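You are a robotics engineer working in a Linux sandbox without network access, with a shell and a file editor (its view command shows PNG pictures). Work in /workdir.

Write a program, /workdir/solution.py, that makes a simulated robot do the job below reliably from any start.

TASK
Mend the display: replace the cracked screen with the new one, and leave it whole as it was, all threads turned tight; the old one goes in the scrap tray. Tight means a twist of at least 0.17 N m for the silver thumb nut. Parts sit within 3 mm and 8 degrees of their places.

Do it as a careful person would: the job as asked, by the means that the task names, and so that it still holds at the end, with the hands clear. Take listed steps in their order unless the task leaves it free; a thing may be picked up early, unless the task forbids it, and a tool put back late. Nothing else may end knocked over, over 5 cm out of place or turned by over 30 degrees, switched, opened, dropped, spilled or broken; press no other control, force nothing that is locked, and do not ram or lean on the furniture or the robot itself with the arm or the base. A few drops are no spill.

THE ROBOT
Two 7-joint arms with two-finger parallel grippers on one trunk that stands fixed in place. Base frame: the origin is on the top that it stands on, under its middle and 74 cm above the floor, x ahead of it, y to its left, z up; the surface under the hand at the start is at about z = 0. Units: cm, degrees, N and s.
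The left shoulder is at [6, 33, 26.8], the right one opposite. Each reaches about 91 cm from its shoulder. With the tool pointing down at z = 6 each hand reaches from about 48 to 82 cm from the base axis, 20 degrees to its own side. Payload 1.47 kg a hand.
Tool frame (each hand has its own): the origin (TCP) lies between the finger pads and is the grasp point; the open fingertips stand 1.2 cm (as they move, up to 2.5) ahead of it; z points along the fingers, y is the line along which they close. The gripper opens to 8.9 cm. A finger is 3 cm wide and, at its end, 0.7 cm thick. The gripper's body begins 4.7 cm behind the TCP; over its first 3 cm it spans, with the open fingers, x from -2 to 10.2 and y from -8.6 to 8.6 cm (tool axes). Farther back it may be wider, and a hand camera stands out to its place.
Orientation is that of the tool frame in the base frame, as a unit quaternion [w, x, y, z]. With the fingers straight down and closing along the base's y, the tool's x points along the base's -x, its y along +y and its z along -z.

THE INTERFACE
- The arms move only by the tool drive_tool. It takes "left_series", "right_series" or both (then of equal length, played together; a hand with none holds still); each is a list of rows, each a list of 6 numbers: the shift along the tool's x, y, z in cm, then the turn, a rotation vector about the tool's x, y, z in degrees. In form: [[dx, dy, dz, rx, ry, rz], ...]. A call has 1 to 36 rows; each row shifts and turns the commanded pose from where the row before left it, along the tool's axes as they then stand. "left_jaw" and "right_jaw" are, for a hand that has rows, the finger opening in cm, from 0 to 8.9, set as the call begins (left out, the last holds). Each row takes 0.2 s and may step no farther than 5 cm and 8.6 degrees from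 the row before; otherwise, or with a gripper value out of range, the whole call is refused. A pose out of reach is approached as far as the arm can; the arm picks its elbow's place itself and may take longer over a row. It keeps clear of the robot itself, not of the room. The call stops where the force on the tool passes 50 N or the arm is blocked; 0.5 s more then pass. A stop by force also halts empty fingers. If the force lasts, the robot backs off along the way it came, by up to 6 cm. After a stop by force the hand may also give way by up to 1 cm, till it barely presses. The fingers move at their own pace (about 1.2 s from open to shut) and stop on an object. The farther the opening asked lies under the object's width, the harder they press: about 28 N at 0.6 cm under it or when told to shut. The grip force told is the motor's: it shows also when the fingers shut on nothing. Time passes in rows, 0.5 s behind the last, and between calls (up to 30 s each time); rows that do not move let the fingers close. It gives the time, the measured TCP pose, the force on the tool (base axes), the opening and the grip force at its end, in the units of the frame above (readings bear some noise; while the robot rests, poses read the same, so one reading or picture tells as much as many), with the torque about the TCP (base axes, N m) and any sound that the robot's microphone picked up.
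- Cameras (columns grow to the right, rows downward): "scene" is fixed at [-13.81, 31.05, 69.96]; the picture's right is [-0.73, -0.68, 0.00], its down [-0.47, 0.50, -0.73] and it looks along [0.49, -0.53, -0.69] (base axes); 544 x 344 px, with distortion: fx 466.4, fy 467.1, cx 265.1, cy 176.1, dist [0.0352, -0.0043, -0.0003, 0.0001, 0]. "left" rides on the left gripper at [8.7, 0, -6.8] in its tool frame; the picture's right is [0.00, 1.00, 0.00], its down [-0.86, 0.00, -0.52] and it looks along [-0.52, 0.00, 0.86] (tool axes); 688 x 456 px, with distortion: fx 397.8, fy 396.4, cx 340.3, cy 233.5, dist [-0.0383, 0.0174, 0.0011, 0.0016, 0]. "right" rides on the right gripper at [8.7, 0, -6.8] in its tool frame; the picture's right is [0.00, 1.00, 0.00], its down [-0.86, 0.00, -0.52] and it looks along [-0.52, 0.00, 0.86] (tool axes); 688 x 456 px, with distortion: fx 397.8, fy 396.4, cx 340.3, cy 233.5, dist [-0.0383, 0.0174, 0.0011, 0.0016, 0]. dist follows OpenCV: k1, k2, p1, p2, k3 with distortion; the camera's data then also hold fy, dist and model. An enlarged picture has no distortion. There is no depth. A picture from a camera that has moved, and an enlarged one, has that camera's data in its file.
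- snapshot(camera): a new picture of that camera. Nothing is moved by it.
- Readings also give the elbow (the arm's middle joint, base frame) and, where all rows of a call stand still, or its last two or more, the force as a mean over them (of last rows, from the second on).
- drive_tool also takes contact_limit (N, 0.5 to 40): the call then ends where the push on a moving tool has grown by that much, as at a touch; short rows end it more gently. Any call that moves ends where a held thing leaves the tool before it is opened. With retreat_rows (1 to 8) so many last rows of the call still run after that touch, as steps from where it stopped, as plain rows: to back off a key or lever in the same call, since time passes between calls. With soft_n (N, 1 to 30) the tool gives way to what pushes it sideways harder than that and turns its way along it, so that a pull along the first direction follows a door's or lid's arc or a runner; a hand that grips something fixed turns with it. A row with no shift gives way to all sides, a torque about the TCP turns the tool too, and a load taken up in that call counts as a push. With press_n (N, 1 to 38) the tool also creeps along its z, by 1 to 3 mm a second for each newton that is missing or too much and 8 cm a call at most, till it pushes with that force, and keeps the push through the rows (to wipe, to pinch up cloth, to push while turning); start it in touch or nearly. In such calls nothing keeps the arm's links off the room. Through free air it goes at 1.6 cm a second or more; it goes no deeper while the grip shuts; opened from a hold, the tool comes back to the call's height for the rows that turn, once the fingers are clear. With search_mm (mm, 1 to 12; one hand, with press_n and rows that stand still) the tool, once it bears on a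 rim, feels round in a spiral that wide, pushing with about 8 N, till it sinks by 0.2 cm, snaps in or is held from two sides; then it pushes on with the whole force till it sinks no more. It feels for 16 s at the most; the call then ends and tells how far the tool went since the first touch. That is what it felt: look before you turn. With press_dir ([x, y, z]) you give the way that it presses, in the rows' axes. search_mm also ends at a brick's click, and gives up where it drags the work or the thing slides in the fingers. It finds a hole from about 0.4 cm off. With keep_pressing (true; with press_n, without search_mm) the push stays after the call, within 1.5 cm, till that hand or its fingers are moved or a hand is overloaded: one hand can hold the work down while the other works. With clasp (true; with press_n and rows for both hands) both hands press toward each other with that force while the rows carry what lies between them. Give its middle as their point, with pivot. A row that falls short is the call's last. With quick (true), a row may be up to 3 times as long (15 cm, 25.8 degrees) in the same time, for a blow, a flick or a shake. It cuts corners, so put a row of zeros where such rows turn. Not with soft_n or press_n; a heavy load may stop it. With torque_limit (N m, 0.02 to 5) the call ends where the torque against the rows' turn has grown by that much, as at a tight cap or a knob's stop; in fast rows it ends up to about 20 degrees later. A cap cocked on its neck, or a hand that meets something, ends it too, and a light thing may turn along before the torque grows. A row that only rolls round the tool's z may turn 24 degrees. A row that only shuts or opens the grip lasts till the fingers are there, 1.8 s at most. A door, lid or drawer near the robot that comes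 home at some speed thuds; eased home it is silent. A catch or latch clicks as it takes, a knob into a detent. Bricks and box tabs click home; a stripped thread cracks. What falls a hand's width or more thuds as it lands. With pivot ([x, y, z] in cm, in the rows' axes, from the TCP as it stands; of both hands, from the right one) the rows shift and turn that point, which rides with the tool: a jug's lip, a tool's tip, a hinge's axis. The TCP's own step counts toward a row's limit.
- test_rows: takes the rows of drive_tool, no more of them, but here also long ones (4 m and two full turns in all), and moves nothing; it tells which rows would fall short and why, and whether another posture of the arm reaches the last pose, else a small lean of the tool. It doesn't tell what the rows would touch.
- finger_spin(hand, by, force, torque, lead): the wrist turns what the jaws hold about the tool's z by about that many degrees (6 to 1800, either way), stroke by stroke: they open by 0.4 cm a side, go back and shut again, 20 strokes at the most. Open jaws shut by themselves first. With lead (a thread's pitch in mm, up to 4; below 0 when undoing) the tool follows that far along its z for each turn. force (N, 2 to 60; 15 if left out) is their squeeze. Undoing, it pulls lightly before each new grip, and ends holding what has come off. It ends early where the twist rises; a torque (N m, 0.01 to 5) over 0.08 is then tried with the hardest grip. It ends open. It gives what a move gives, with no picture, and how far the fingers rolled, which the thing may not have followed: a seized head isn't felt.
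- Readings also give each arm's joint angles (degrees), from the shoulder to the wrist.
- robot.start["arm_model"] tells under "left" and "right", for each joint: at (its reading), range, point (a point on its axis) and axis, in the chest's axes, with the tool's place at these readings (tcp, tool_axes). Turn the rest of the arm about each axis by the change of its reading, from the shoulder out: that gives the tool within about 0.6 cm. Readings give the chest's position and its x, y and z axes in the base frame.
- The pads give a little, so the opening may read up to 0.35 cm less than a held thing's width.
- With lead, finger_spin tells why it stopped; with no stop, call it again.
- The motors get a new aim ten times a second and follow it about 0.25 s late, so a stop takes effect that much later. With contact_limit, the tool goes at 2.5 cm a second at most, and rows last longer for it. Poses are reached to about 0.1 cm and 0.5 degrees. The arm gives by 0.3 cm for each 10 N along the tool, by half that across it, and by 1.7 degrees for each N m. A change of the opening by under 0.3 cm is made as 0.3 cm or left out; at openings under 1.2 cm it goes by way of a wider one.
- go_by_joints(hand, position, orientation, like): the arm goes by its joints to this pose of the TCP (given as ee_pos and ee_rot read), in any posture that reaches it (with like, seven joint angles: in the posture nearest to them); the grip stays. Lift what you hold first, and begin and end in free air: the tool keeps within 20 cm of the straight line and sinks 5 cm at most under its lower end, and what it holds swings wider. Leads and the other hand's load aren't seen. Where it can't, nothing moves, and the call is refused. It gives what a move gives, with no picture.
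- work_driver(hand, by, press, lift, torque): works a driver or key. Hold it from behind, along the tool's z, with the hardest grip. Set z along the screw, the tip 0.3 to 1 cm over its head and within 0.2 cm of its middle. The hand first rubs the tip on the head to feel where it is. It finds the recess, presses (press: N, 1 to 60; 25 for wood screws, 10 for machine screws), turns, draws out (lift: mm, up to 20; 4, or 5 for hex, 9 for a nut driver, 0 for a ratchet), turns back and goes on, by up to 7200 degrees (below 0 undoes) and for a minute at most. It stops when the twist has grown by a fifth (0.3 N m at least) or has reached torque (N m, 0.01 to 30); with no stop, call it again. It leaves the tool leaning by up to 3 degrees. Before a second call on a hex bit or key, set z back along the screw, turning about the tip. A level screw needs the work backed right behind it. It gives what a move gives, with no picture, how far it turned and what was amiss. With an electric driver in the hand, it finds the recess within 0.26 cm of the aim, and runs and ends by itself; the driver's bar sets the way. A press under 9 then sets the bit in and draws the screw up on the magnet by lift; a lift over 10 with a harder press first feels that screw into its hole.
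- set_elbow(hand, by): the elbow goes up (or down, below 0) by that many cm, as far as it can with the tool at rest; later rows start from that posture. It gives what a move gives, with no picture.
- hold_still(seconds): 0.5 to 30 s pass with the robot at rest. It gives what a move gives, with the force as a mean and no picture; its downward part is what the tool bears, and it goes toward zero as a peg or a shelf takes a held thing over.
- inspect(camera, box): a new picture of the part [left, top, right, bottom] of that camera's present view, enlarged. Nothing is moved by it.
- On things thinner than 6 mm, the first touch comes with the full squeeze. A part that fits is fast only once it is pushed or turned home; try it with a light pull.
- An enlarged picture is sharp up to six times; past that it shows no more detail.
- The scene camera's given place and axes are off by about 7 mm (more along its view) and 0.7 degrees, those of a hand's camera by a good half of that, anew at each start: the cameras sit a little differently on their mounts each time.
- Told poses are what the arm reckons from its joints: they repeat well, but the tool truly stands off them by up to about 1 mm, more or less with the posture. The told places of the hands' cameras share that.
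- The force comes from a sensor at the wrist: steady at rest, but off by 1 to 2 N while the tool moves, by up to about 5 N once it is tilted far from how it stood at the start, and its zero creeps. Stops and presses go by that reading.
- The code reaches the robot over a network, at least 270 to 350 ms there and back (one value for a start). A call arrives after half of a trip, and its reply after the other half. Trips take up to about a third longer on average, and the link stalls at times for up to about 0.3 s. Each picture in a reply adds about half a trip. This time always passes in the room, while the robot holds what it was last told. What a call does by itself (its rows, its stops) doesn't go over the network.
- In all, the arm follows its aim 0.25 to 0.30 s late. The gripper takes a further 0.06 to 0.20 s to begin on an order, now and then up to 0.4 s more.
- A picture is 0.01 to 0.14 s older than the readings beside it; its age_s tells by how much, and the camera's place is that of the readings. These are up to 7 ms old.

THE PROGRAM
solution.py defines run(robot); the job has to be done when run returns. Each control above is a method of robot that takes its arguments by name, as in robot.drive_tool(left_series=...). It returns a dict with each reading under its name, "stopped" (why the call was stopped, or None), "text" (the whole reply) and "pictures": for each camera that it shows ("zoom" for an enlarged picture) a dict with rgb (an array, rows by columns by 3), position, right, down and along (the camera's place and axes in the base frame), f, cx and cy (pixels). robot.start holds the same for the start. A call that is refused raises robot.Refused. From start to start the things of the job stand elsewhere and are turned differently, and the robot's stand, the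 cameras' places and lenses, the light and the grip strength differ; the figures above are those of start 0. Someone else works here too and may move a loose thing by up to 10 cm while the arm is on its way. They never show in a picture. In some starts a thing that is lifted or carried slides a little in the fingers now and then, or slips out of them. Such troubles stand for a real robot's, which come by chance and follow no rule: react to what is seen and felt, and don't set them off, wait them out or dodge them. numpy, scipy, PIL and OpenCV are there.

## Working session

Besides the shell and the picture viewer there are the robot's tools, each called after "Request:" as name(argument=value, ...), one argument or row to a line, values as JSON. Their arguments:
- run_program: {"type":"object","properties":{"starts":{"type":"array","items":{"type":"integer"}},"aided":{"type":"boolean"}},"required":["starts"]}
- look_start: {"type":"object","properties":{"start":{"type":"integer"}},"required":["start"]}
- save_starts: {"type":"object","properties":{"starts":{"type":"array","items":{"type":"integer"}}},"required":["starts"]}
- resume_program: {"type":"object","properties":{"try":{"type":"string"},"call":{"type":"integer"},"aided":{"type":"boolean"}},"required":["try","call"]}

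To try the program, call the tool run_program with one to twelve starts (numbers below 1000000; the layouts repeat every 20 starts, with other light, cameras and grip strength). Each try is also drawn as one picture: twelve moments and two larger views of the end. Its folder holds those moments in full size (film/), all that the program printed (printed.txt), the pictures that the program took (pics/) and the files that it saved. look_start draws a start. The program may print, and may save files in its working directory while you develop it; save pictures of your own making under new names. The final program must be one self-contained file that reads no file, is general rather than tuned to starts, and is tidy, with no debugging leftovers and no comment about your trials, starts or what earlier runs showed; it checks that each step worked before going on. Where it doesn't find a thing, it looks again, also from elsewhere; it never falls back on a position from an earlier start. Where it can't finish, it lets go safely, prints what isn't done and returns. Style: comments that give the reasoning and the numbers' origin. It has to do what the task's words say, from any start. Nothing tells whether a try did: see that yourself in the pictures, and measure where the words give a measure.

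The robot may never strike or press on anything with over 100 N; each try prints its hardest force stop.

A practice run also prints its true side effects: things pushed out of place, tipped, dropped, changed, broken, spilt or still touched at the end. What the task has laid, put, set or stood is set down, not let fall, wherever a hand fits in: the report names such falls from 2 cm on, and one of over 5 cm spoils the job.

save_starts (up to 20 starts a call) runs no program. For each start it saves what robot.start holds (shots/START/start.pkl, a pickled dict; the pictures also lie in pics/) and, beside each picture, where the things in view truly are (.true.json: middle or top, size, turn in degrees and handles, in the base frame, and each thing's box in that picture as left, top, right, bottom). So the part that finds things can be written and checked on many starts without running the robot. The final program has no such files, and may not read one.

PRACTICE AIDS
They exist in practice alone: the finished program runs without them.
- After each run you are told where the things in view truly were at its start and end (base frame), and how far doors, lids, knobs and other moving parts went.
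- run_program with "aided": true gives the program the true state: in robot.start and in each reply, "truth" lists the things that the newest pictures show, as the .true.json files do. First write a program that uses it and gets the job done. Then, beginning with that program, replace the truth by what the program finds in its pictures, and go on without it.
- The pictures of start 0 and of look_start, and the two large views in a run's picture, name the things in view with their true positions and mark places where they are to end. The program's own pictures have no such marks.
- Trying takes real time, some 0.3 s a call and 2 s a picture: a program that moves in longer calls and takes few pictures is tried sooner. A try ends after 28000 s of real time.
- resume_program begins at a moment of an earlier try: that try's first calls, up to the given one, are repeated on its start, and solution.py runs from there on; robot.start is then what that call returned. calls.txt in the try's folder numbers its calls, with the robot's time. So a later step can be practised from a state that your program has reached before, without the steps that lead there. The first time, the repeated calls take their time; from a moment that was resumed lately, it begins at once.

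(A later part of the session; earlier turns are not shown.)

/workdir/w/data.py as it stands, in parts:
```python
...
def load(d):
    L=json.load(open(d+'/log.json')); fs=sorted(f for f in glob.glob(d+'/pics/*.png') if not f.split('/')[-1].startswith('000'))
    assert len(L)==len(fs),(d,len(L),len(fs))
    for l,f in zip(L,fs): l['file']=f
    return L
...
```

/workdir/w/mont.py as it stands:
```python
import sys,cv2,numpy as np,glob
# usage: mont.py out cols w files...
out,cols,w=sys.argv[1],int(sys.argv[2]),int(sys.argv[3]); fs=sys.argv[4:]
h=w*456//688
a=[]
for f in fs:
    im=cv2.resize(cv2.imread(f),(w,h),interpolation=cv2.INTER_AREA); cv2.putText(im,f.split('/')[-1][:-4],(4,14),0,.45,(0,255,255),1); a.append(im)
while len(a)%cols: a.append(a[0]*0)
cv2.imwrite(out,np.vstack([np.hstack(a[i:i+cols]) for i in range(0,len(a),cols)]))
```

Request:
run_program(
  starts=[40,41,42,43,44,45,46,47,48,49],
)

```text
start 40: the program ran to its end; ended at 705 s after 309 calls; force stops 0; side effects: none; picture: runs/036_start40/film.png
truly, at the start (base frame, cm): new screen middle [25.5, 5.5, 1.6], turned -87.0 degrees; clear cover window middle [28.0, -14.0, 3.2], turned -90.0 degrees; black front bezel middle [28.0, -14.0, 3.8], turned -90.0 degrees; silver thumb nut middle [28.0, -8.4, 4.9], turned -90.0 degrees; silver thumb nut middle [28.0, -19.6, 4.9], turned -90.0 degrees; cracked screen middle [28.0, -14.0, 2.6], turned -90.0 degrees; scrap tray top [31.5, -34.0, 0.4], turned -90.0 degrees; panel back case middle [28.0, -14.0, 2.9], turned -90.0 degrees; scrap tray middle [31.5, -34.0, 1.1], turned -90.0 degrees; display leaflet middle [59.6, -19.3, 13.3], turned -95.0 degrees; pilot punch middle [28.9, 20.6, 1.8], turned -90.0 degrees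; yellow die spring middle [35.5, 22.5, 1.9], turned -90.0 degrees; black stop cap middle [41.5, 22.5, 0.9], turned -90.0 degrees; square punch middle [28.9, 24.6, 1.8], turned -90.0 degrees; steel dowel middle [23.9, 22.6, 2.0], turned -90.0 degrees; yellow die spring middle [35.5, 29.0, 1.9], turned -90.0 degrees
truly, at the end (base frame, cm): new screen middle [27.9, -14.0, 2.6], turned -90.0 degrees; clear cover window middle [28.0, -14.0, 3.2], turned -91.0 degrees; black front bezel middle [28.1, -14.0, 3.8], turned -91.0 degrees; silver thumb nut middle [28.1, -8.4, 4.9], turned -4.0 degrees; silver thumb nut middle [27.9, -19.6, 4.9], turned -9.0 degrees; cracked screen middle [29.6, -33.1, 0.8], turned -1.0 degrees; scrap tray top [31.5, -34.0, 0.4], turned -90.0 degrees; display leaflet middle [59.6, -19.3, 13.3], turned -95.0 degrees; panel back case middle [28.0, -14.0, 2.9], turned -91.0 degrees; scrap tray middle [31.5, -34.0, 1.1], turned -90.0 degrees
The display is mended.

start 41: the program ran to its end; ended at 678 s after 307 calls; force stops 0; side effects: none; picture: runs/036_start41/film.png
truly, at the start (base frame, cm): new screen middle [20.5, 5.5, 1.6], turned -87.0 degrees; clear cover window middle [23.0, -14.0, 3.2], turned -90.0 degrees; black front bezel middle [23.0, -14.0, 3.8], turned -90.0 degrees; silver thumb nut middle [23.0, -8.4, 4.9], turned -90.0 degrees; silver thumb nut middle [23.0, -19.6, 4.9], turned -90.0 degrees; cracked screen middle [23.0, -14.0, 2.6], turned -90.0 degrees; scrap tray top [26.5, -34.0, 0.4], turned -90.0 degrees; display leaflet middle [50.3, -22.9, 13.3], turned -97.0 degrees; scrap tray middle [26.5, -34.0, 1.1], turned -90.0 degrees; panel back case middle [23.0, -14.0, 2.9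], turned -90.0 degrees; black stop cap middle [36.5, 22.5, 0.9], turned -90.0 degrees; yellow die spring middle [30.5, 22.5, 1.9], turned -90.0 degrees
truly, at the end (base frame, cm): new screen middle [23.0, -13.9, 2.6], turned -90.0 degrees; clear cover window middle [23.1, -13.9, 3.2], turned -90.0 degrees; black front bezel middle [23.0, -13.9, 3.8], turned -90.0 degrees; silver thumb nut middle [23.1, -8.4, 4.9], turned -9.0 degrees; silver thumb nut middle [23.0, -19.6, 4.9], turned -7.0 degrees; cracked screen middle [27.1, -33.9, 0.8], turned 0.0 degrees; scrap tray top [26.5, -34.0, 0.4], turned -90.0 degrees; display leaflet middle [50.3, -22.9, 13.3], turned -97.0 degrees; panel back case middle [23.0, -14.0, 2.9], turned -91.0 degrees; scrap tray middle [26.5, -34.0, 1.1], turned -90.0 degrees
The display is mended.

start 42: the program ran to its end; ended at 729 s after 337 calls; force stops 0; side effects: none; picture: runs/036_start42/film.png
truly, at the start (base frame, cm): new screen middle [25.5, 0.5, 1.6], turned -87.0 degrees; clear cover window middle [28.0, -19.0, 3.2], turned -90.0 degrees; black front bezel middle [28.0, -19.0, 3.8], turned -90.0 degrees; silver thumb nut middle [28.0, -13.4, 4.9], turned -90.0 degrees; silver thumb nut middle [28.0, -24.6, 4.9], turned -90.0 degrees; cracked screen middle [28.0, -19.0, 2.6], turned -90.0 degrees; scrap tray top [31.5, -39.0, 0.4], turned -90.0 degrees; scrap tray middle [31.5, -39.0, 1.1], turned -90.0 degrees; panel back case middle [28.0, -19.0, 2.9], turned -90.0 degrees; display leaflet middle [56.4, -24.3, 13.3], turned -87.0 degrees; black stop cap middle [41.5, 17.5, 0.9], turned -90.0 degrees; black stop cap middle [41.5, 24.0, 0.9], turned -90.0 degrees
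truly, at the end (base frame, cm): new screen middle [28.0, -18.9, 2.6], turned -90.0 degrees; clear cover window middle [28.1, -19.0, 3.2], turned -90.0 degrees; black front bezel middle [28.0, -19.0, 3.8], turned -91.0 degrees; silver thumb nut middle [28.1, -13.4, 4.9], turned -9.0 degrees; silver thumb nut middle [28.0, -24.6, 4.9], turned -9.0 degrees; cracked screen middle [31.4, -38.9, 0.8], turned 0.0 degrees; scrap tray top [31.5, -39.0, 0.4], turned -90.0 degrees; display leaflet middle [56.4, -24.3, 13.3], turned -87.0 degrees; panel back case middle [28.0, -19.0, 2.9], turned -90.0 degrees; scrap tray middle [31.5, -39.0, 1.1], turned -90.0 degrees; pilot punch middle [28.9, 15.6, 1.8], turned -90.0 degrees; yellow die spring middle [35.5, 17.5, 1.9], turned -90.0 degrees
The display is mended.

start 43: the program ran to its end; ended at 718 s after 313 calls; force stops 0; side effects: none; picture: runs/036_start43/film.png
truly, at the start (base frame, cm): new screen middle [20.5, 5.5, 1.6], turned -87.0 degrees; clear cover window middle [23.0, -14.0, 3.2], turned -90.0 degrees; black front bezel middle [23.0, -14.0, 3.8], turned -90.0 degrees; silver thumb nut middle [23.0, -8.4, 4.9], turned -90.0 degrees; silver thumb nut middle [23.0, -19.6, 4.9], turned -90.0 degrees; cracked screen middle [23.0, -14.0, 2.6], turned -90.0 degrees; scrap tray top [26.5, -34.0, 0.4], turned -90.0 degrees; scrap tray middle [26.5, -34.0, 1.1], turned -90.0 degrees; display leaflet middle [54.0, -22.9, 13.3], turned -98.0 degrees; black stop cap middle [36.5, 22.5, 0.9], turned -90.0 degrees; panel back case middle [23.0, -14.0, 2.9], turned -90.0 degrees; black stop cap middle [36.5, 29.0, 0.9], turned -90.0 degrees
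truly, at the end (base frame, cm): new screen middle [23.0, -14.0, 2.6], turned -91.0 degrees; clear cover window middle [23.0, -14.0, 3.2], turned -91.0 degrees; black front bezel middle [23.0, -14.0, 3.8], turned -90.0 degrees; silver thumb nut middle [23.1, -8.4, 4.9], turned -10.0 degrees; silver thumb nut middle [23.0, -19.6, 4.9], turned -7.0 degrees; cracked screen middle [26.7, -34.1, 0.8], turned 0.0 degrees; scrap tray top [26.5, -34.0, 0.4], turned -90.0 degrees; display leaflet middle [54.0, -22.9, 13.3], turned -98.0 degrees; panel back case middle [23.0, -14.0, 2.9], turned -90.0 degrees; scrap tray middle [26.5, -34.0, 1.1], turned -90.0 degrees
The display is mended.

start 44: the program ran to its end; ended at 719 s after 326 calls; force stops 0; side effects: none; picture: runs/036_start44/film.png
truly, at the start (base frame, cm): new screen middle [20.5, 5.5, 1.6], turned -87.0 degrees; clear cover window middle [23.0, -14.0, 3.2], turned -90.0 degrees; black front bezel middle [23.0, -14.0, 3.8], turned -90.0 degrees; silver thumb nut middle [23.0, -8.4, 4.9], turned -90.0 degrees; silver thumb nut middle [23.0, -19.6, 4.9], turned -90.0 degrees; cracked screen middle [23.0, -14.0, 2.6], turned -90.0 degrees; scrap tray top [26.5, -34.0, 0.4], turned -90.0 degrees; display leaflet middle [55.3, -21.0, 13.3], turned -96.0 degrees; panel back case middle [23.0, -14.0, 2.9], turned -90.0 degrees; black stop cap middle [36.5, 22.5, 0.9], turned -90.0 degrees; scrap tray middle [26.5, -34.0, 1.1], turned -90.0 degrees; pilot punch middle [23.9, 20.6, 1.8], turned -90.0 degrees; square punch middle [23.9, 24.6, 1.8], turned -90.0 degrees
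truly, at the end (base frame, cm): new screen middle [22.9, -14.0, 2.6], turned -90.0 degrees; clear cover window middle [23.0, -14.1, 3.2], turned -90.0 degrees; black front bezel middle [23.0, -14.1, 3.8], turned -90.0 degrees; silver thumb nut middle [23.0, -8.4, 4.9], turned -27.0 degrees; silver thumb nut middle [23.0, -19.6, 4.9], turned -12.0 degrees; cracked screen middle [26.6, -34.0, 0.8], turned 0.0 degrees; scrap tray top [26.5, -34.0, 0.4], turned -90.0 degrees; display leaflet middle [55.3, -21.0, 13.3], turned -96.0 degrees; panel back case middle [23.0, -14.0, 2.9], turned -90.0 degrees; scrap tray middle [26.5, -34.0, 1.1], turned -90.0 degrees
The display is mended.

start 45: the program ran to its end; ended at 792 s after 340 calls; force stops 0; side effects: none; picture: runs/036_start45/film.png
truly, at the start (base frame, cm): new screen middle [25.5, -4.5, 1.6], turned -87.0 degrees; clear cover window middle [28.0, -24.0, 3.2], turned -90.0 degrees; black front bezel middle [28.0, -24.0, 3.8], turned -90.0 degrees; silver thumb nut middle [28.0, -18.4, 4.9], turned -90.0 degrees; silver thumb nut middle [28.0, -29.6, 4.9], turned -90.0 degrees; cracked screen middle [28.0, -24.0, 2.6], turned -90.0 degrees; scrap tray top [31.5, -44.0, 0.4], turned -90.0 degrees; display leaflet middle [58.6, -11.9, 13.3], turned -81.0 degrees; scrap tray middle [31.5, -44.0, 1.1], turned -90.0 degrees; yellow die spring middle [35.5, 12.5, 1.9], turned -90.0 degrees; pilot punch middle [28.9, 10.6, 1.8], turned -90.0 degrees; black stop cap middle [41.5, 12.5, 0.9], turned -90.0 degrees; square punch middle [28.9, 14.6, 1.8], turned -90.0 degrees; panel back case middle [28.0, -24.0, 2.9], turned -90.0 degrees; yellow die spring middle [35.5, 19.0, 1.9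], turned -90.0 degrees; black stop cap middle [41.5, 19.0, 0.9], turned -90.0 degrees
truly, at the end (base frame, cm): new screen middle [28.0, -23.9, 2.6], turned -91.0 degrees; clear cover window middle [28.0, -24.1, 3.2], turned -91.0 degrees; black front bezel middle [28.0, -24.0, 3.8], turned -91.0 degrees; silver thumb nut middle [28.1, -18.4, 4.9], turned -20.0 degrees; silver thumb nut middle [27.9, -29.6, 4.9], turned -9.0 degrees; cracked screen middle [31.7, -44.3, 0.8], turned -1.0 degrees; scrap tray top [31.5, -44.0, 0.4], turned -90.0 degrees; display leaflet middle [58.6, -11.9, 13.3], turned -81.0 degrees; panel back case middle [28.0, -24.0, 2.9], turned -91.0 degrees; pilot punch middle [28.9, 10.6, 1.8], turned -90.0 degrees; yellow die spring middle [35.5, 12.5, 1.9], turned -90.0 degrees; black stop cap middle [41.5, 12.5, 0.9], turned -90.0 degrees; square punch middle [28.9, 14.6, 1.8], turned -90.0 degrees; steel dowel middle [23.9, 12.6, 2.0], turned -90.0 degrees; scrap tray middle [31.5, -44.0, 1.1], turned -90.0 degrees
The display is mended.

start 46: the program ran to its end; ended at 673 s after 304 calls; force stops 0; side effects: none; picture: runs/036_start46/film.png
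truly, at the start (base frame, cm): new screen middle [20.5, 5.5, 1.6], turned -87.0 degrees; clear cover window middle [23.0, -14.0, 3.2], turned -90.0 degrees; black front bezel middle [23.0, -14.0, 3.8], turned -90.0 degrees; silver thumb nut middle [23.0, -8.4, 4.9], turned -90.0 degrees; silver thumb nut middle [23.0, -19.6, 4.9], turned -90.0 degrees; cracked screen middle [23.0, -14.0, 2.6], turned -90.0 degrees; scrap tray top [26.5, -34.0, 0.4], turned -90.0 degrees; display leaflet middle [50.9, -8.3, 13.3], turned -96.0 degrees; scrap tray middle [26.5, -34.0, 1.1], turned -90.0 degrees; panel back case middle [23.0, -14.0, 2.9], turned -90.0 degrees; black stop cap middle [36.5, 22.5, 0.9], turned -90.0 degrees; yellow die spring middle [30.5, 22.5, 1.9], turned -90.0 degrees; pilot punch middle [23.9, 20.6, 1.8], turned -90.0 degrees; square punch middle [23.9, 24.6, 1.8], turned -90.0 degrees; steel dowel middle [18.9, 22.6, 2.0], turned -90.0 degrees; black stop cap middle [36.5, 29.0, 0.9], turned -90.0 degrees
truly, at the end (base frame, cm): new screen middle [23.0, -13.9, 2.6], turned -90.0 degrees; clear cover window middle [23.1, -14.0, 3.2], turned -90.0 degrees; black front bezel middle [23.0, -14.0, 3.8], turned -90.0 degrees; silver thumb nut middle [23.1, -8.4, 4.9], turned -9.0 degrees; silver thumb nut middle [23.0, -19.6, 4.9], turned -12.0 degrees; cracked screen middle [27.0, -33.8, 0.8], turned 0.0 degrees; scrap tray top [26.5, -34.0, 0.4], turned -90.0 degrees; display leaflet middle [50.9, -8.3, 13.3], turned -96.0 degrees; panel back case middle [23.0, -14.0, 2.9], turned -90.0 degrees; scrap tray middle [26.5, -34.0, 1.1], turned -90.0 degrees
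The display is mended.

start 47: the program ran to its end; ended at 820 s after 366 calls; force stops 0; side effects: none; picture: runs/036_start47/film.png
truly, at the start (base frame, cm): new screen middle [20.5, 5.5, 1.6], turned -87.0 degrees; clear cover window middle [23.0, -14.0, 3.2], turned -90.0 degrees; black front bezel middle [23.0, -14.0, 3.8], turned -90.0 degrees; silver thumb nut middle [23.0, -8.4, 4.9], turned -90.0 degrees; silver thumb nut middle [23.0, -19.6, 4.9], turned -90.0 degrees; cracked screen middle [23.0, -14.0, 2.6], turned -90.0 degrees; scrap tray top [26.5, -34.0, 0.4], turned -90.0 degrees; scrap tray middle [26.5, -34.0, 1.1], turned -90.0 degrees; display leaflet middle [53.8, -12.3, 13.3], turned -81.0 degrees; panel back case middle [23.0, -14.0, 2.9], turned -90.0 degrees; black stop cap middle [36.5, 22.5, 0.9], turned -90.0 degrees; yellow die spring middle [30.5, 22.5, 1.9], turned -90.0 degrees
truly, at the end (base frame, cm): new screen middle [23.0, -14.1, 2.6], turned -91.0 degrees; clear cover window middle [23.0, -14.1, 3.2], turned -91.0 degrees; black front bezel middle [23.0, -14.1, 3.8], turned -91.0 degrees; silver thumb nut middle [23.1, -8.4, 4.9], turned -12.0 degrees; silver thumb nut middle [23.0, -19.6, 4.9], turned -9.0 degrees; cracked screen middle [26.1, -33.8, 0.8], turned 0.0 degrees; scrap tray top [26.5, -34.0, 0.4], turned -90.0 degrees; display leaflet middle [53.8, -12.3, 13.3], turned -81.0 degrees; panel back case middle [23.0, -14.0, 2.9], turned -91.0 degrees; scrap tray middle [26.5, -34.0, 1.1], turned -90.0 degrees
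new screen: it slipped out of the fingers; trying again
second nut: it is not where it was; trying again
The display is mended.

start 48: the program ran to its end; ended at 1156 s after 506 calls; force stops 0; side effects: none; picture: runs/036_start48/film.png
truly, at the start (base frame, cm): new screen middle [20.5, -4.5, 1.6], turned -87.0 degrees; clear cover window middle [23.0, -24.0, 3.2], turned -90.0 degrees; black front bezel middle [23.0, -24.0, 3.8], turned -90.0 degrees; silver thumb nut middle [23.0, -18.4, 4.9], turned -90.0 degrees; silver thumb nut middle [23.0, -29.6, 4.9], turned -90.0 degrees; cracked screen middle [23.0, -24.0, 2.6], turned -90.0 degrees; scrap tray top [26.5, -44.0, 0.4], turned -90.0 degrees; display leaflet middle [48.5, -12.4, 13.3], turned -93.0 degrees; scrap tray middle [26.5, -44.0, 1.1], turned -90.0 degrees; panel back case middle [23.0, -24.0, 2.9], turned -90.0 degrees; black stop cap middle [36.5, 12.5, 0.9], turned -90.0 degrees; yellow die spring middle [30.5, 12.5, 1.9], turned -90.0 degrees; black stop cap middle [36.5, 19.0, 0.9], turned -90.0 degrees; pilot punch middle [23.9, 10.6, 1.8], turned -90.0 degrees; yellow die spring middle [30.5, 19.0, 1.9], turned -90.0 degrees; square punch middle [23.9, 14.6, 1.8], turned -90.0 degrees
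truly, at the end (base frame, cm): new screen middle [23.0, -23.9, 2.6], turned -90.0 degrees; clear cover window middle [23.0, -23.9, 3.2], turned -90.0 degrees; black front bezel middle [23.0, -24.0, 3.8], turned -90.0 degrees; silver thumb nut middle [23.1, -18.4, 4.9], turned 36.0 degrees; silver thumb nut middle [22.9, -29.6, 4.9], turned -138.0 degrees; cracked screen middle [26.7, -44.6, 0.8], turned 0.0 degrees; scrap tray top [26.5, -44.0, 0.4], turned -90.0 degrees; display leaflet middle [48.7, -12.4, 13.3], turned -94.0 degrees; panel back case middle [23.0, -24.0, 2.9], turned -91.0 degrees; yellow die spring middle [30.5, 12.5, 1.9], turned -90.0 degrees; black stop cap middle [36.5, 12.5, 0.9], turned -90.0 degrees; pilot punch middle [23.9, 10.6, 1.8], turned -90.0 degrees; square punch middle [23.9, 14.6, 1.8], turned -90.0 degrees
bezel: the fingers met something; trying again
bezel: the fingers met something; trying again
bezel: the fingers met something; trying again
bezel: the fingers met something; trying again
bezel: the fingers met something; trying again
second nut: it is not where it was; trying again
The display is mended.

start 49: the program ran to its end; ended at 763 s after 332 calls; force stops 0; side effects: none; picture: runs/036_start49/film.png
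truly, at the start (base frame, cm): new screen middle [20.5, 5.5, 1.6], turned -87.0 degrees; clear cover window middle [23.0, -14.0, 3.2], turned -90.0 degrees; black front bezel middle [23.0, -14.0, 3.8], turned -90.0 degrees; silver thumb nut middle [23.0, -8.4, 4.9], turned -90.0 degrees; silver thumb nut middle [23.0, -19.6, 4.9], turned -90.0 degrees; cracked screen middle [23.0, -14.0, 2.6], turned -90.0 degrees; scrap tray top [26.5, -34.0, 0.4], turned -90.0 degrees; display leaflet middle [49.5, -25.3, 13.3], turned -94.0 degrees; scrap tray middle [26.5, -34.0, 1.1], turned -90.0 degrees; panel back case middle [23.0, -14.0, 2.9], turned -90.0 degrees; black stop cap middle [36.5, 22.5, 0.9], turned -90.0 degrees; yellow die spring middle [30.5, 22.5, 1.9], turned -90.0 degrees; pilot punch middle [23.9, 20.6, 1.8], turned -90.0 degrees; square punch middle [23.9, 24.6, 1.8], turned -90.0 degrees; steel dowel middle [18.9, 22.6, 2.0], turned -90.0 degrees; yellow die spring middle [30.5, 29.0, 1.9], turned -90.0 degrees
truly, at the end (base frame, cm): new screen middle [23.0, -13.9, 2.6], turned -90.0 degrees; clear cover window middle [23.0, -14.0, 3.2], turned -90.0 degrees; black front bezel middle [23.0, -14.0, 3.8], turned -90.0 degrees; silver thumb nut middle [23.1, -8.4, 4.9], turned -10.0 degrees; silver thumb nut middle [23.0, -19.6, 4.9], turned -12.0 degrees; cracked screen middle [26.8, -34.0, 0.8], turned 0.0 degrees; scrap tray top [26.5, -34.0, 0.4], turned -90.0 degrees; display leaflet middle [49.5, -25.3, 13.3], turned -94.0 degrees; panel back case middle [23.0, -14.0, 2.9], turned -91.0 degrees; scrap tray middle [26.5, -34.0, 1.1], turned -90.0 degrees
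cracked screen: it slipped out of the fingers; trying again
The display is mended.
```

```bash
cd /workdir/w; cp ../solution.py sol_036.py; ls /workdir/runs/036_start48/pics | head -100 | tr '\n' ' '; ls /workdir/runs/036_start48/film; sed -n 1,3p /workdir/runs/036_start48/calls.txt | cut -c1-300; python - <<'E'
import json,glob
for n in range(20):
    t=json.load(open(glob.glob(f'/workdir/shots/{n}/pics/000_scene*.true.json')[0]))
    t=t if isinstance(t,list) else t.get('things',t)
    d={x['name']:x for x in t}
    k=[x for x in t if 'leaflet' in x['name']]; c=[x for x in t if 'bezel' in x['name']]
    print(n,[(x.get('centre'),x.get('yaw'),x.get('size')) for x in k],[x.get('centre') for x in c])
E
```

```text
000_left.json 000_left.png 000_right.json 000_right.png 000_scene.json 000_scene.png 007_left.json 007_left.png 012_left.json 012_left.png 016_left.json 016_left.png 020_left.json 020_left.png 022_left.json 022_left.png 024_left.json 024_left.png 029_left.json 029_left.png 032_left.json 032_left.png 085_left.json 085_left.png 087_left.json 087_left.png 130_left.json 130_left.png 132_left.json 132_left.png 143_left.json 143_left.png 145_left.json 145_left.png 157_left.json 157_left.png 159_left.json 159_left.png 161_left.json 161_left.png 172_left.json 172_left.png 177_right.json 177_right.png 180_right.json 180_right.png 183_right.json 183_right.png 187_right.json 187_right.png 190_right.json 190_right.png 192_right.json 192_right.png 195_right.json 195_right.png 197_right.json 197_right.png 208_right.json 208_right.png 214_left.json 214_left.png 216_left.json 216_left.png 218_left.json 218_left.png 229_left.json 229_left.png 231_left.json 231_left.png 233_left.json 233_left.png 235_left.json 235_left.png 247_left.json 247_left.png 249_left.json 249_left.png 251_left.json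 251_left.png 259_left.json 259_left.png 261_left.json 261_left.png 263_left.json 263_left.png 266_left.json 266_left.png 268_left.json 268_left.png 271_left.json 271_left.png 273_left.json 273_left.png 276_left.json 276_left.png 278_left.json 278_left.png 286_left.json 286_left.png 00_0s.png
01_37s.png
02_82s.png
03_121s.png
04_170s.png
05_250s.png
06_350s.png
07_506s.png
08_728s.png
09_851s.png
10_996s.png
11_1156s.png
1 2.4 s go_by_joints
2 4.2 s drive_tool
3 7.6 s drive_tool
0 [([59.6, -19.3, 13.3], -95.0, [42.0, 19.3, 26.5])] [[28.0, -14.0, 3.8]]
1 [([50.2, -23.0, 13.3], -97.0, [42.0, 19.3, 26.5])] [[23.0, -14.0, 3.8]]
2 [([56.4, -24.3, 13.3], -87.0, [42.0, 19.3, 26.5])] [[28.0, -19.0, 3.8]]
3 [([54.0, -22.9, 13.3], -98.0, [42.0, 19.3, 26.5])] [[23.0, -14.0, 3.8]]
4 [([55.3, -21.1, 13.3], -96.0, [42.0, 19.3, 26.5])] [[23.0, -14.0, 3.8]]
5 [([58.6, -11.9, 13.3], -81.0, [42.0, 19.3, 26.5])] [[28.0, -24.0, 3.8]]
6 [([50.9, -8.3, 13.3], -96.0, [42.0, 19.3, 26.5])] [[23.0, -14.0, 3.8]]
7 [([53.8, -12.3, 13.3], -81.0, [42.0, 19.3, 26.5])] [[23.0, -14.0, 3.8]]
8 [([48.5, -12.4, 13.3], -93.0, [42.0, 19.3, 26.5])] [[23.0, -24.0, 3.8]]
9 [([49.5, -25.3, 13.3], -94.0, [42.0, 19.3, 26.5])] [[23.0, -14.0, 3.8]]
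10 [([55.6, -18.2, 13.3], -90.0, [42.0, 19.3, 26.5])] [[23.0, -19.0, 3.8]]
11 [([57.4, -6.3, 13.3], -96.0, [42.0, 19.3, 26.5])] [[28.0, -14.0, 3.8]]
12 [([55.0, -20.7, 13.3], -90.0, [42.0, 19.3, 26.5])] [[23.0, -14.0, 3.8]]
13 [([50.8, -4.5, 13.3], -97.0, [42.0, 19.3, 26.5])] [[23.0, -14.0, 3.8]]
14 [([52.0, -9.6, 13.3], -82.0, [42.0, 19.3, 26.5])] [[23.0, -14.0, 3.8]]
15 [([54.3, -7.0, 13.3], -91.0, [42.0, 19.3, 26.5])] [[28.0, -19.0, 3.8]]
16 [([52.3, -17.4, 13.3], -82.0, [42.0, 19.3, 26.5])] [[23.0, -14.0, 3.8]]
17 [([49.4, -23.3, 13.3], -95.0, [42.0, 19.3, 26.5])] [[23.0, -14.0, 3.8]]
18 [([50.1, -3.9, 13.3], -89.0, [42.0, 19.3, 26.5])] [[23.0, -14.0, 3.8]]
19 [([53.8, -24.3, 13.3], -97.0, [42.0, 19.3, 26.5])] [[23.0, -14.0, 3.8]]
```

View /workdir/runs/036_start48/film.png

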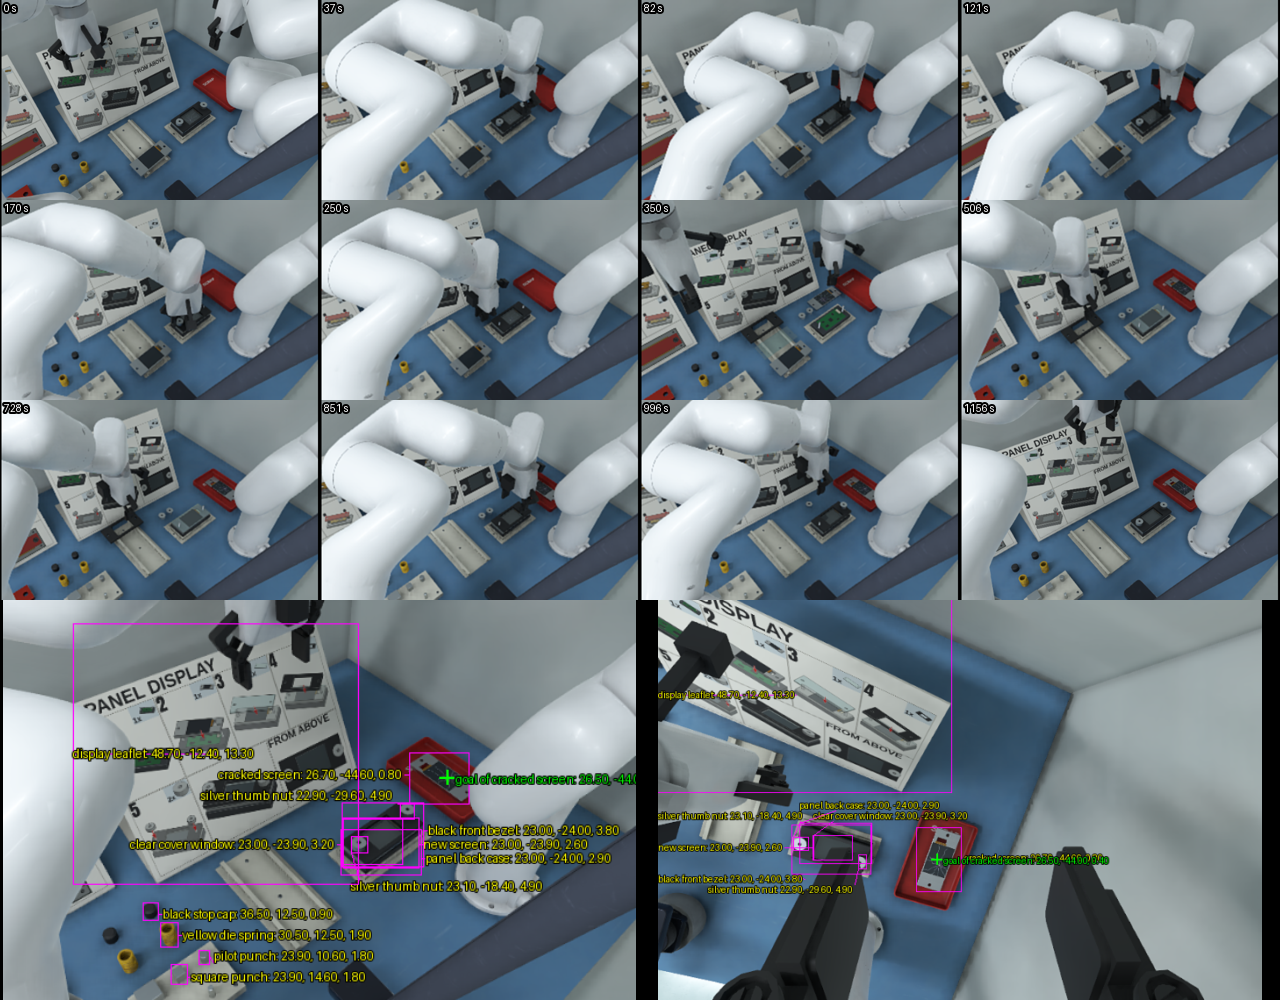

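```bash
cd /workdir/w; python - <<'E'
import json,glob,numpy as np
for n in range(20):
    t=json.load(open(glob.glob(f'/workdir/shots/{n}/pics/000_scene*.true.json')[0]))
    t=t if isinstance(t,list) else t.get('things',t)
    k=[x for x in t if 'leaflet' in x['name']][0]; c=[x for x in t if 'bezel' in x['name']][0]['centre']
    cx,cy,_=k['centre']; s=np.tan(np.radians(-(k['yaw']+90)))
    f=lambda dy: '%.1f'%(cx-9.65*np.hypot(1,s)+(c[1]+dy-cy)*s-c[0]) if abs(c[1]+dy-cy+9.65*-s)<22 else ' -  '
    print(n,c[:2],'foot ahead of display at dy -13,-6,0,6,13,19.5,22:',[f(d) for d in (-13,-6,0,6,13,19.5,22)])
E
python mont.py a.png 2 688 /workdir/runs/036_start48/pics/007_left.png /workdir/runs/036_start46/pics/007_left.png /workdir/runs/036_start48/pics/229_left.png /workdir/runs/036_start48/pics/235_left.png
```

```text
0 [28.0, -14.0] foot ahead of display at dy -13,-6,0,6,13,19.5,22: ['21.2', '21.9', '22.4', '22.9', '23.5', ' -  ', ' -  ']
1 [23.0, -14.0] foot ahead of display at dy -13,-6,0,6,13,19.5,22: ['17.0', '17.8', '18.6', '19.3', '20.2', ' -  ', ' -  ']
2 [28.0, -19.0] foot ahead of display at dy -13,-6,0,6,13,19.5,22: ['19.1', '18.8', '18.5', '18.1', '17.8', ' -  ', ' -  ']
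3 [23.0, -14.0] foot ahead of display at dy -13,-6,0,6,13,19.5,22: ['20.7', '21.7', '22.5', '23.3', '24.3', ' -  ', ' -  ']
4 [23.0, -14.0] foot ahead of display at dy -13,-6,0,6,13,19.5,22: ['22.0', '22.7', '23.3', '24.0', '24.7', ' -  ', ' -  ']
5 [28.0, -24.0] foot ahead of display at dy -13,-6,0,6,13,19.5,22: [' -  ', '23.7', '22.7', '21.8', '20.7', '19.7', '19.3']
6 [23.0, -14.0] foot ahead of display at dy -13,-6,0,6,13,19.5,22: ['16.2', '17.0', '17.6', '18.2', '19.0', '19.6', '19.9']
7 [23.0, -14.0] foot ahead of display at dy -13,-6,0,6,13,19.5,22: ['23.4', '22.2', '21.3', '20.3', '19.2', '18.2', '17.8']
8 [23.0, -24.0] foot ahead of display at dy -13,-6,0,6,13,19.5,22: [' -  ', '14.9', '15.2', '15.5', '15.9', '16.3', '16.4']
9 [23.0, -14.0] foot ahead of display at dy -13,-6,0,6,13,19.5,22: ['16.7', '17.2', '17.6', '18.0', ' -  ', ' -  ', ' -  ']
10 [23.0, -19.0] foot ahead of display at dy -13,-6,0,6,13,19.5,22: ['23.0', '23.0', '23.0', '23.0', '23.0', '23.0', '23.0']
11 [28.0, -14.0] foot ahead of display at dy -13,-6,0,6,13,19.5,22: ['17.5', '18.3', '18.9', '19.5', '20.3', '20.9', '21.2']
12 [23.0, -14.0] foot ahead of display at dy -13,-6,0,6,13,19.5,22: ['22.4', '22.4', '22.4', '22.4', '22.4', ' -  ', ' -  ']
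13 [23.0, -14.0] foot ahead of display at dy -13,-6,0,6,13,19.5,22: [' -  ', '16.2', '16.9', '17.6', '18.5', '19.3', '19.6']
14 [23.0, -14.0] foot ahead of display at dy -13,-6,0,6,13,19.5,22: ['21.7', '20.7', '19.9', '19.0', '18.0', '17.1', '16.8']
15 [28.0, -19.0] foot ahead of display at dy -13,-6,0,6,13,19.5,22: [' -  ', '16.3', '16.4', '16.5', '16.7', '16.8', '16.8']
16 [23.0, -14.0] foot ahead of display at dy -13,-6,0,6,13,19.5,22: ['20.9', '19.9', '19.1', '18.2', '17.3', ' -  ', ' -  ']
17 [23.0, -14.0] foot ahead of display at dy -13,-6,0,6,13,19.5,22: ['16.4', '17.0', '17.5', '18.1', '18.7', ' -  ', ' -  ']
18 [23.0, -14.0] foot ahead of display at dy -13,-6,0,6,13,19.5,22: [' -  ', '17.7', '17.6', '17.5', '17.4', '17.3', '17.2']
19 [23.0, -14.0] foot ahead of display at dy -13,-6,0,6,13,19.5,22: ['20.7', '21.6', '22.3', '23.1', ' -  ', ' -  ', ' -  ']
```

View /workdir/w/a.png

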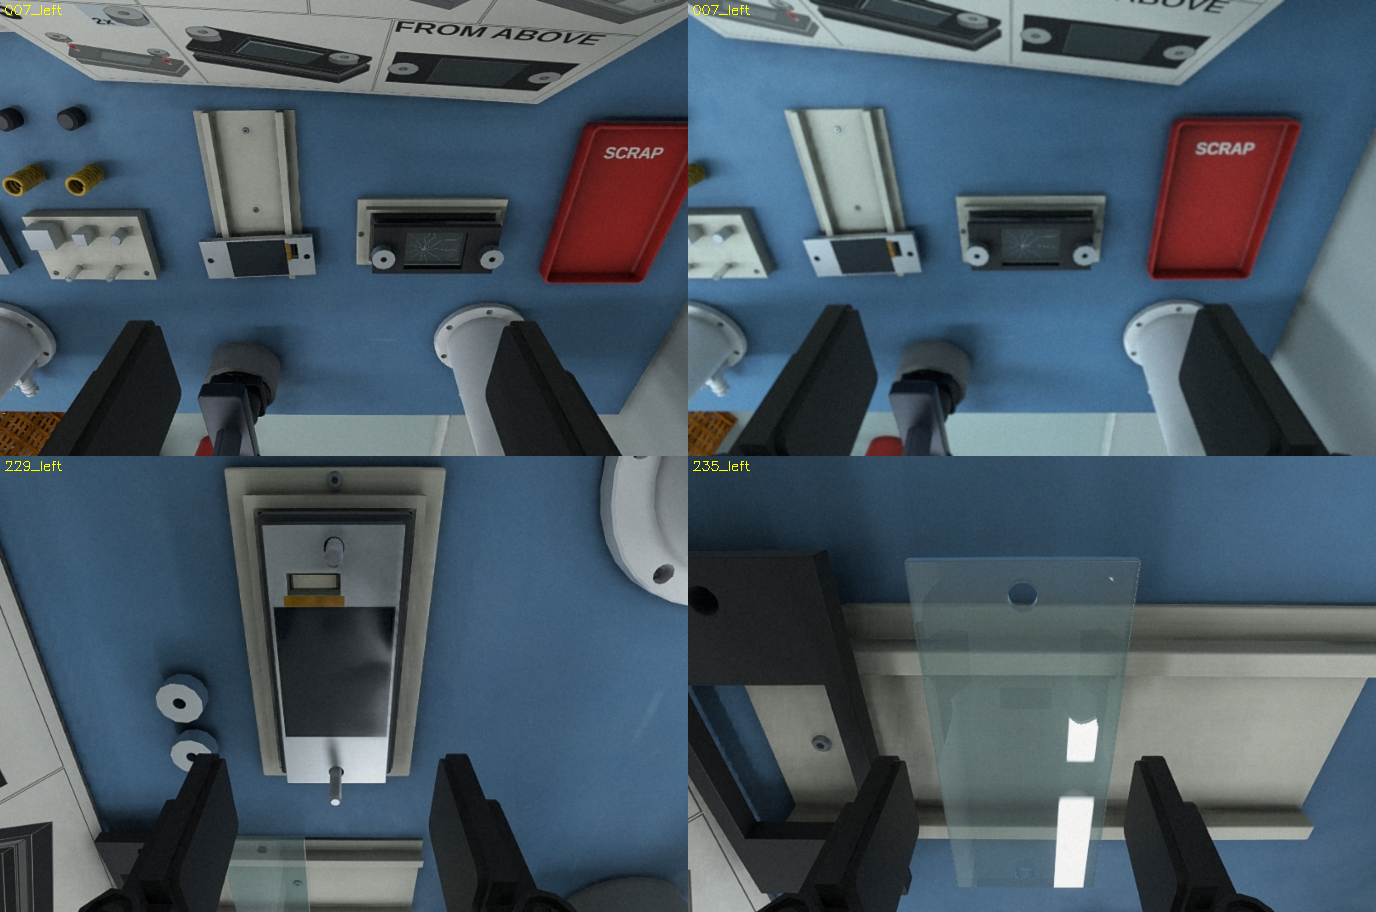

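```bash
cd /workdir/runs; for d in 0[12]?_start*; do [ -f $d/printed.txt ] || continue; grep -E " lower " $d/printed.txt | awk -v d=$d '{v=$NF; if (v>0.15) print d, $0}'; grep -h "slipped" $d/printed.txt | sed "s/^/$d /"; done | cut -c1-120 | head -70; grep -h " grip " 027_start1/printed.txt
```

```text
020_start0   t357 c164 lower new screen 2.92
020_start8   t496 c239 lower window 0.19
027_start10   t614 c268 lower second nut 0.25
027_start11   t424 c182 lower bezel 0.53
027_start11   t442 c186 lower bezel 0.56
027_start13   t445 c197 lower first nut 0.24
027_start14   t536 c237 lower second nut 0.25
027_start15   t276 c100 lower bezel 0.53
027_start15   t601 c245 lower window 2.03
027_start18   t295 c117 lower window 0.26
027_start18   t413 c183 lower bezel 0.29
027_start18   t434 c187 lower bezel 0.27
027_start18   t565 c245 lower second nut 0.20
027_start2   t292 c113 lower window 0.70
027_start3   t553 c240 lower second nut 0.30
027_start4   t563 c239 lower second nut 0.28
027_start5   t459 c195 lower window 2.03
027_start5   t647 c270 lower second nut 0.22
028_start0   t216 c91 lower first nut 0.27
028_start0   t625 c294 lower first nut 0.19
028_start12   t676 c295 lower second nut 0.16
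028_start12   t867 c404 lower first nut 0.20
028_start12   t1184 c541 lower second nut 0.23
028_start12 second nut: it slipped out of the fingers; trying again
028_start16 second nut: it slipped out of the fingers; trying again
028_start6   t423 c182 lower bezel 1.69
028_start8   t919 c425 lower second nut 0.41
029_start12   t354 c145 lower second nut 4.78
  t135 c48 grip first nut [ 0.08 -0.    3.13] h240 F[ 0.1  0.2 -0.2] w2.21
  t234 c83 grip second nut [0.02 0.   3.02] h240 F[-0.1 -0.1  0.2] w2.21
  t261 c96 grip bezel [-0.08 -0.    1.58] h90 F[0.3 0.  0.8] w6.00
  t284 c108 grip window [0.04 0.   1.65] h90 F[0.  0.1 1. ] w5.59
  t311 c122 grip cracked screen [0.06 0.   2.45] h90 F[-0.4  0.   0.8] w5.21
  t342 c138 grip new screen [0.04 0.   2.41] h93 F[-0.2 -0.3  0.4] w5.21
  t372 c155 grip window [-0.04  0.    1.63] h89 F[-0.1 -0.4  0.8] w5.59
  t404 c173 grip bezel [-0.    0.    1.55] h90 F[-0.3 -0.5  1.9] w6.00
  t432 c189 grip first nut [-0.04  0.    2.71] h90 F[-0.3 -0.2  0.3] w2.21
  t585 c256 grip second nut [-0.04  0.    2.71] h90 F[-0.5 -0.4  0.2] w2.21
```

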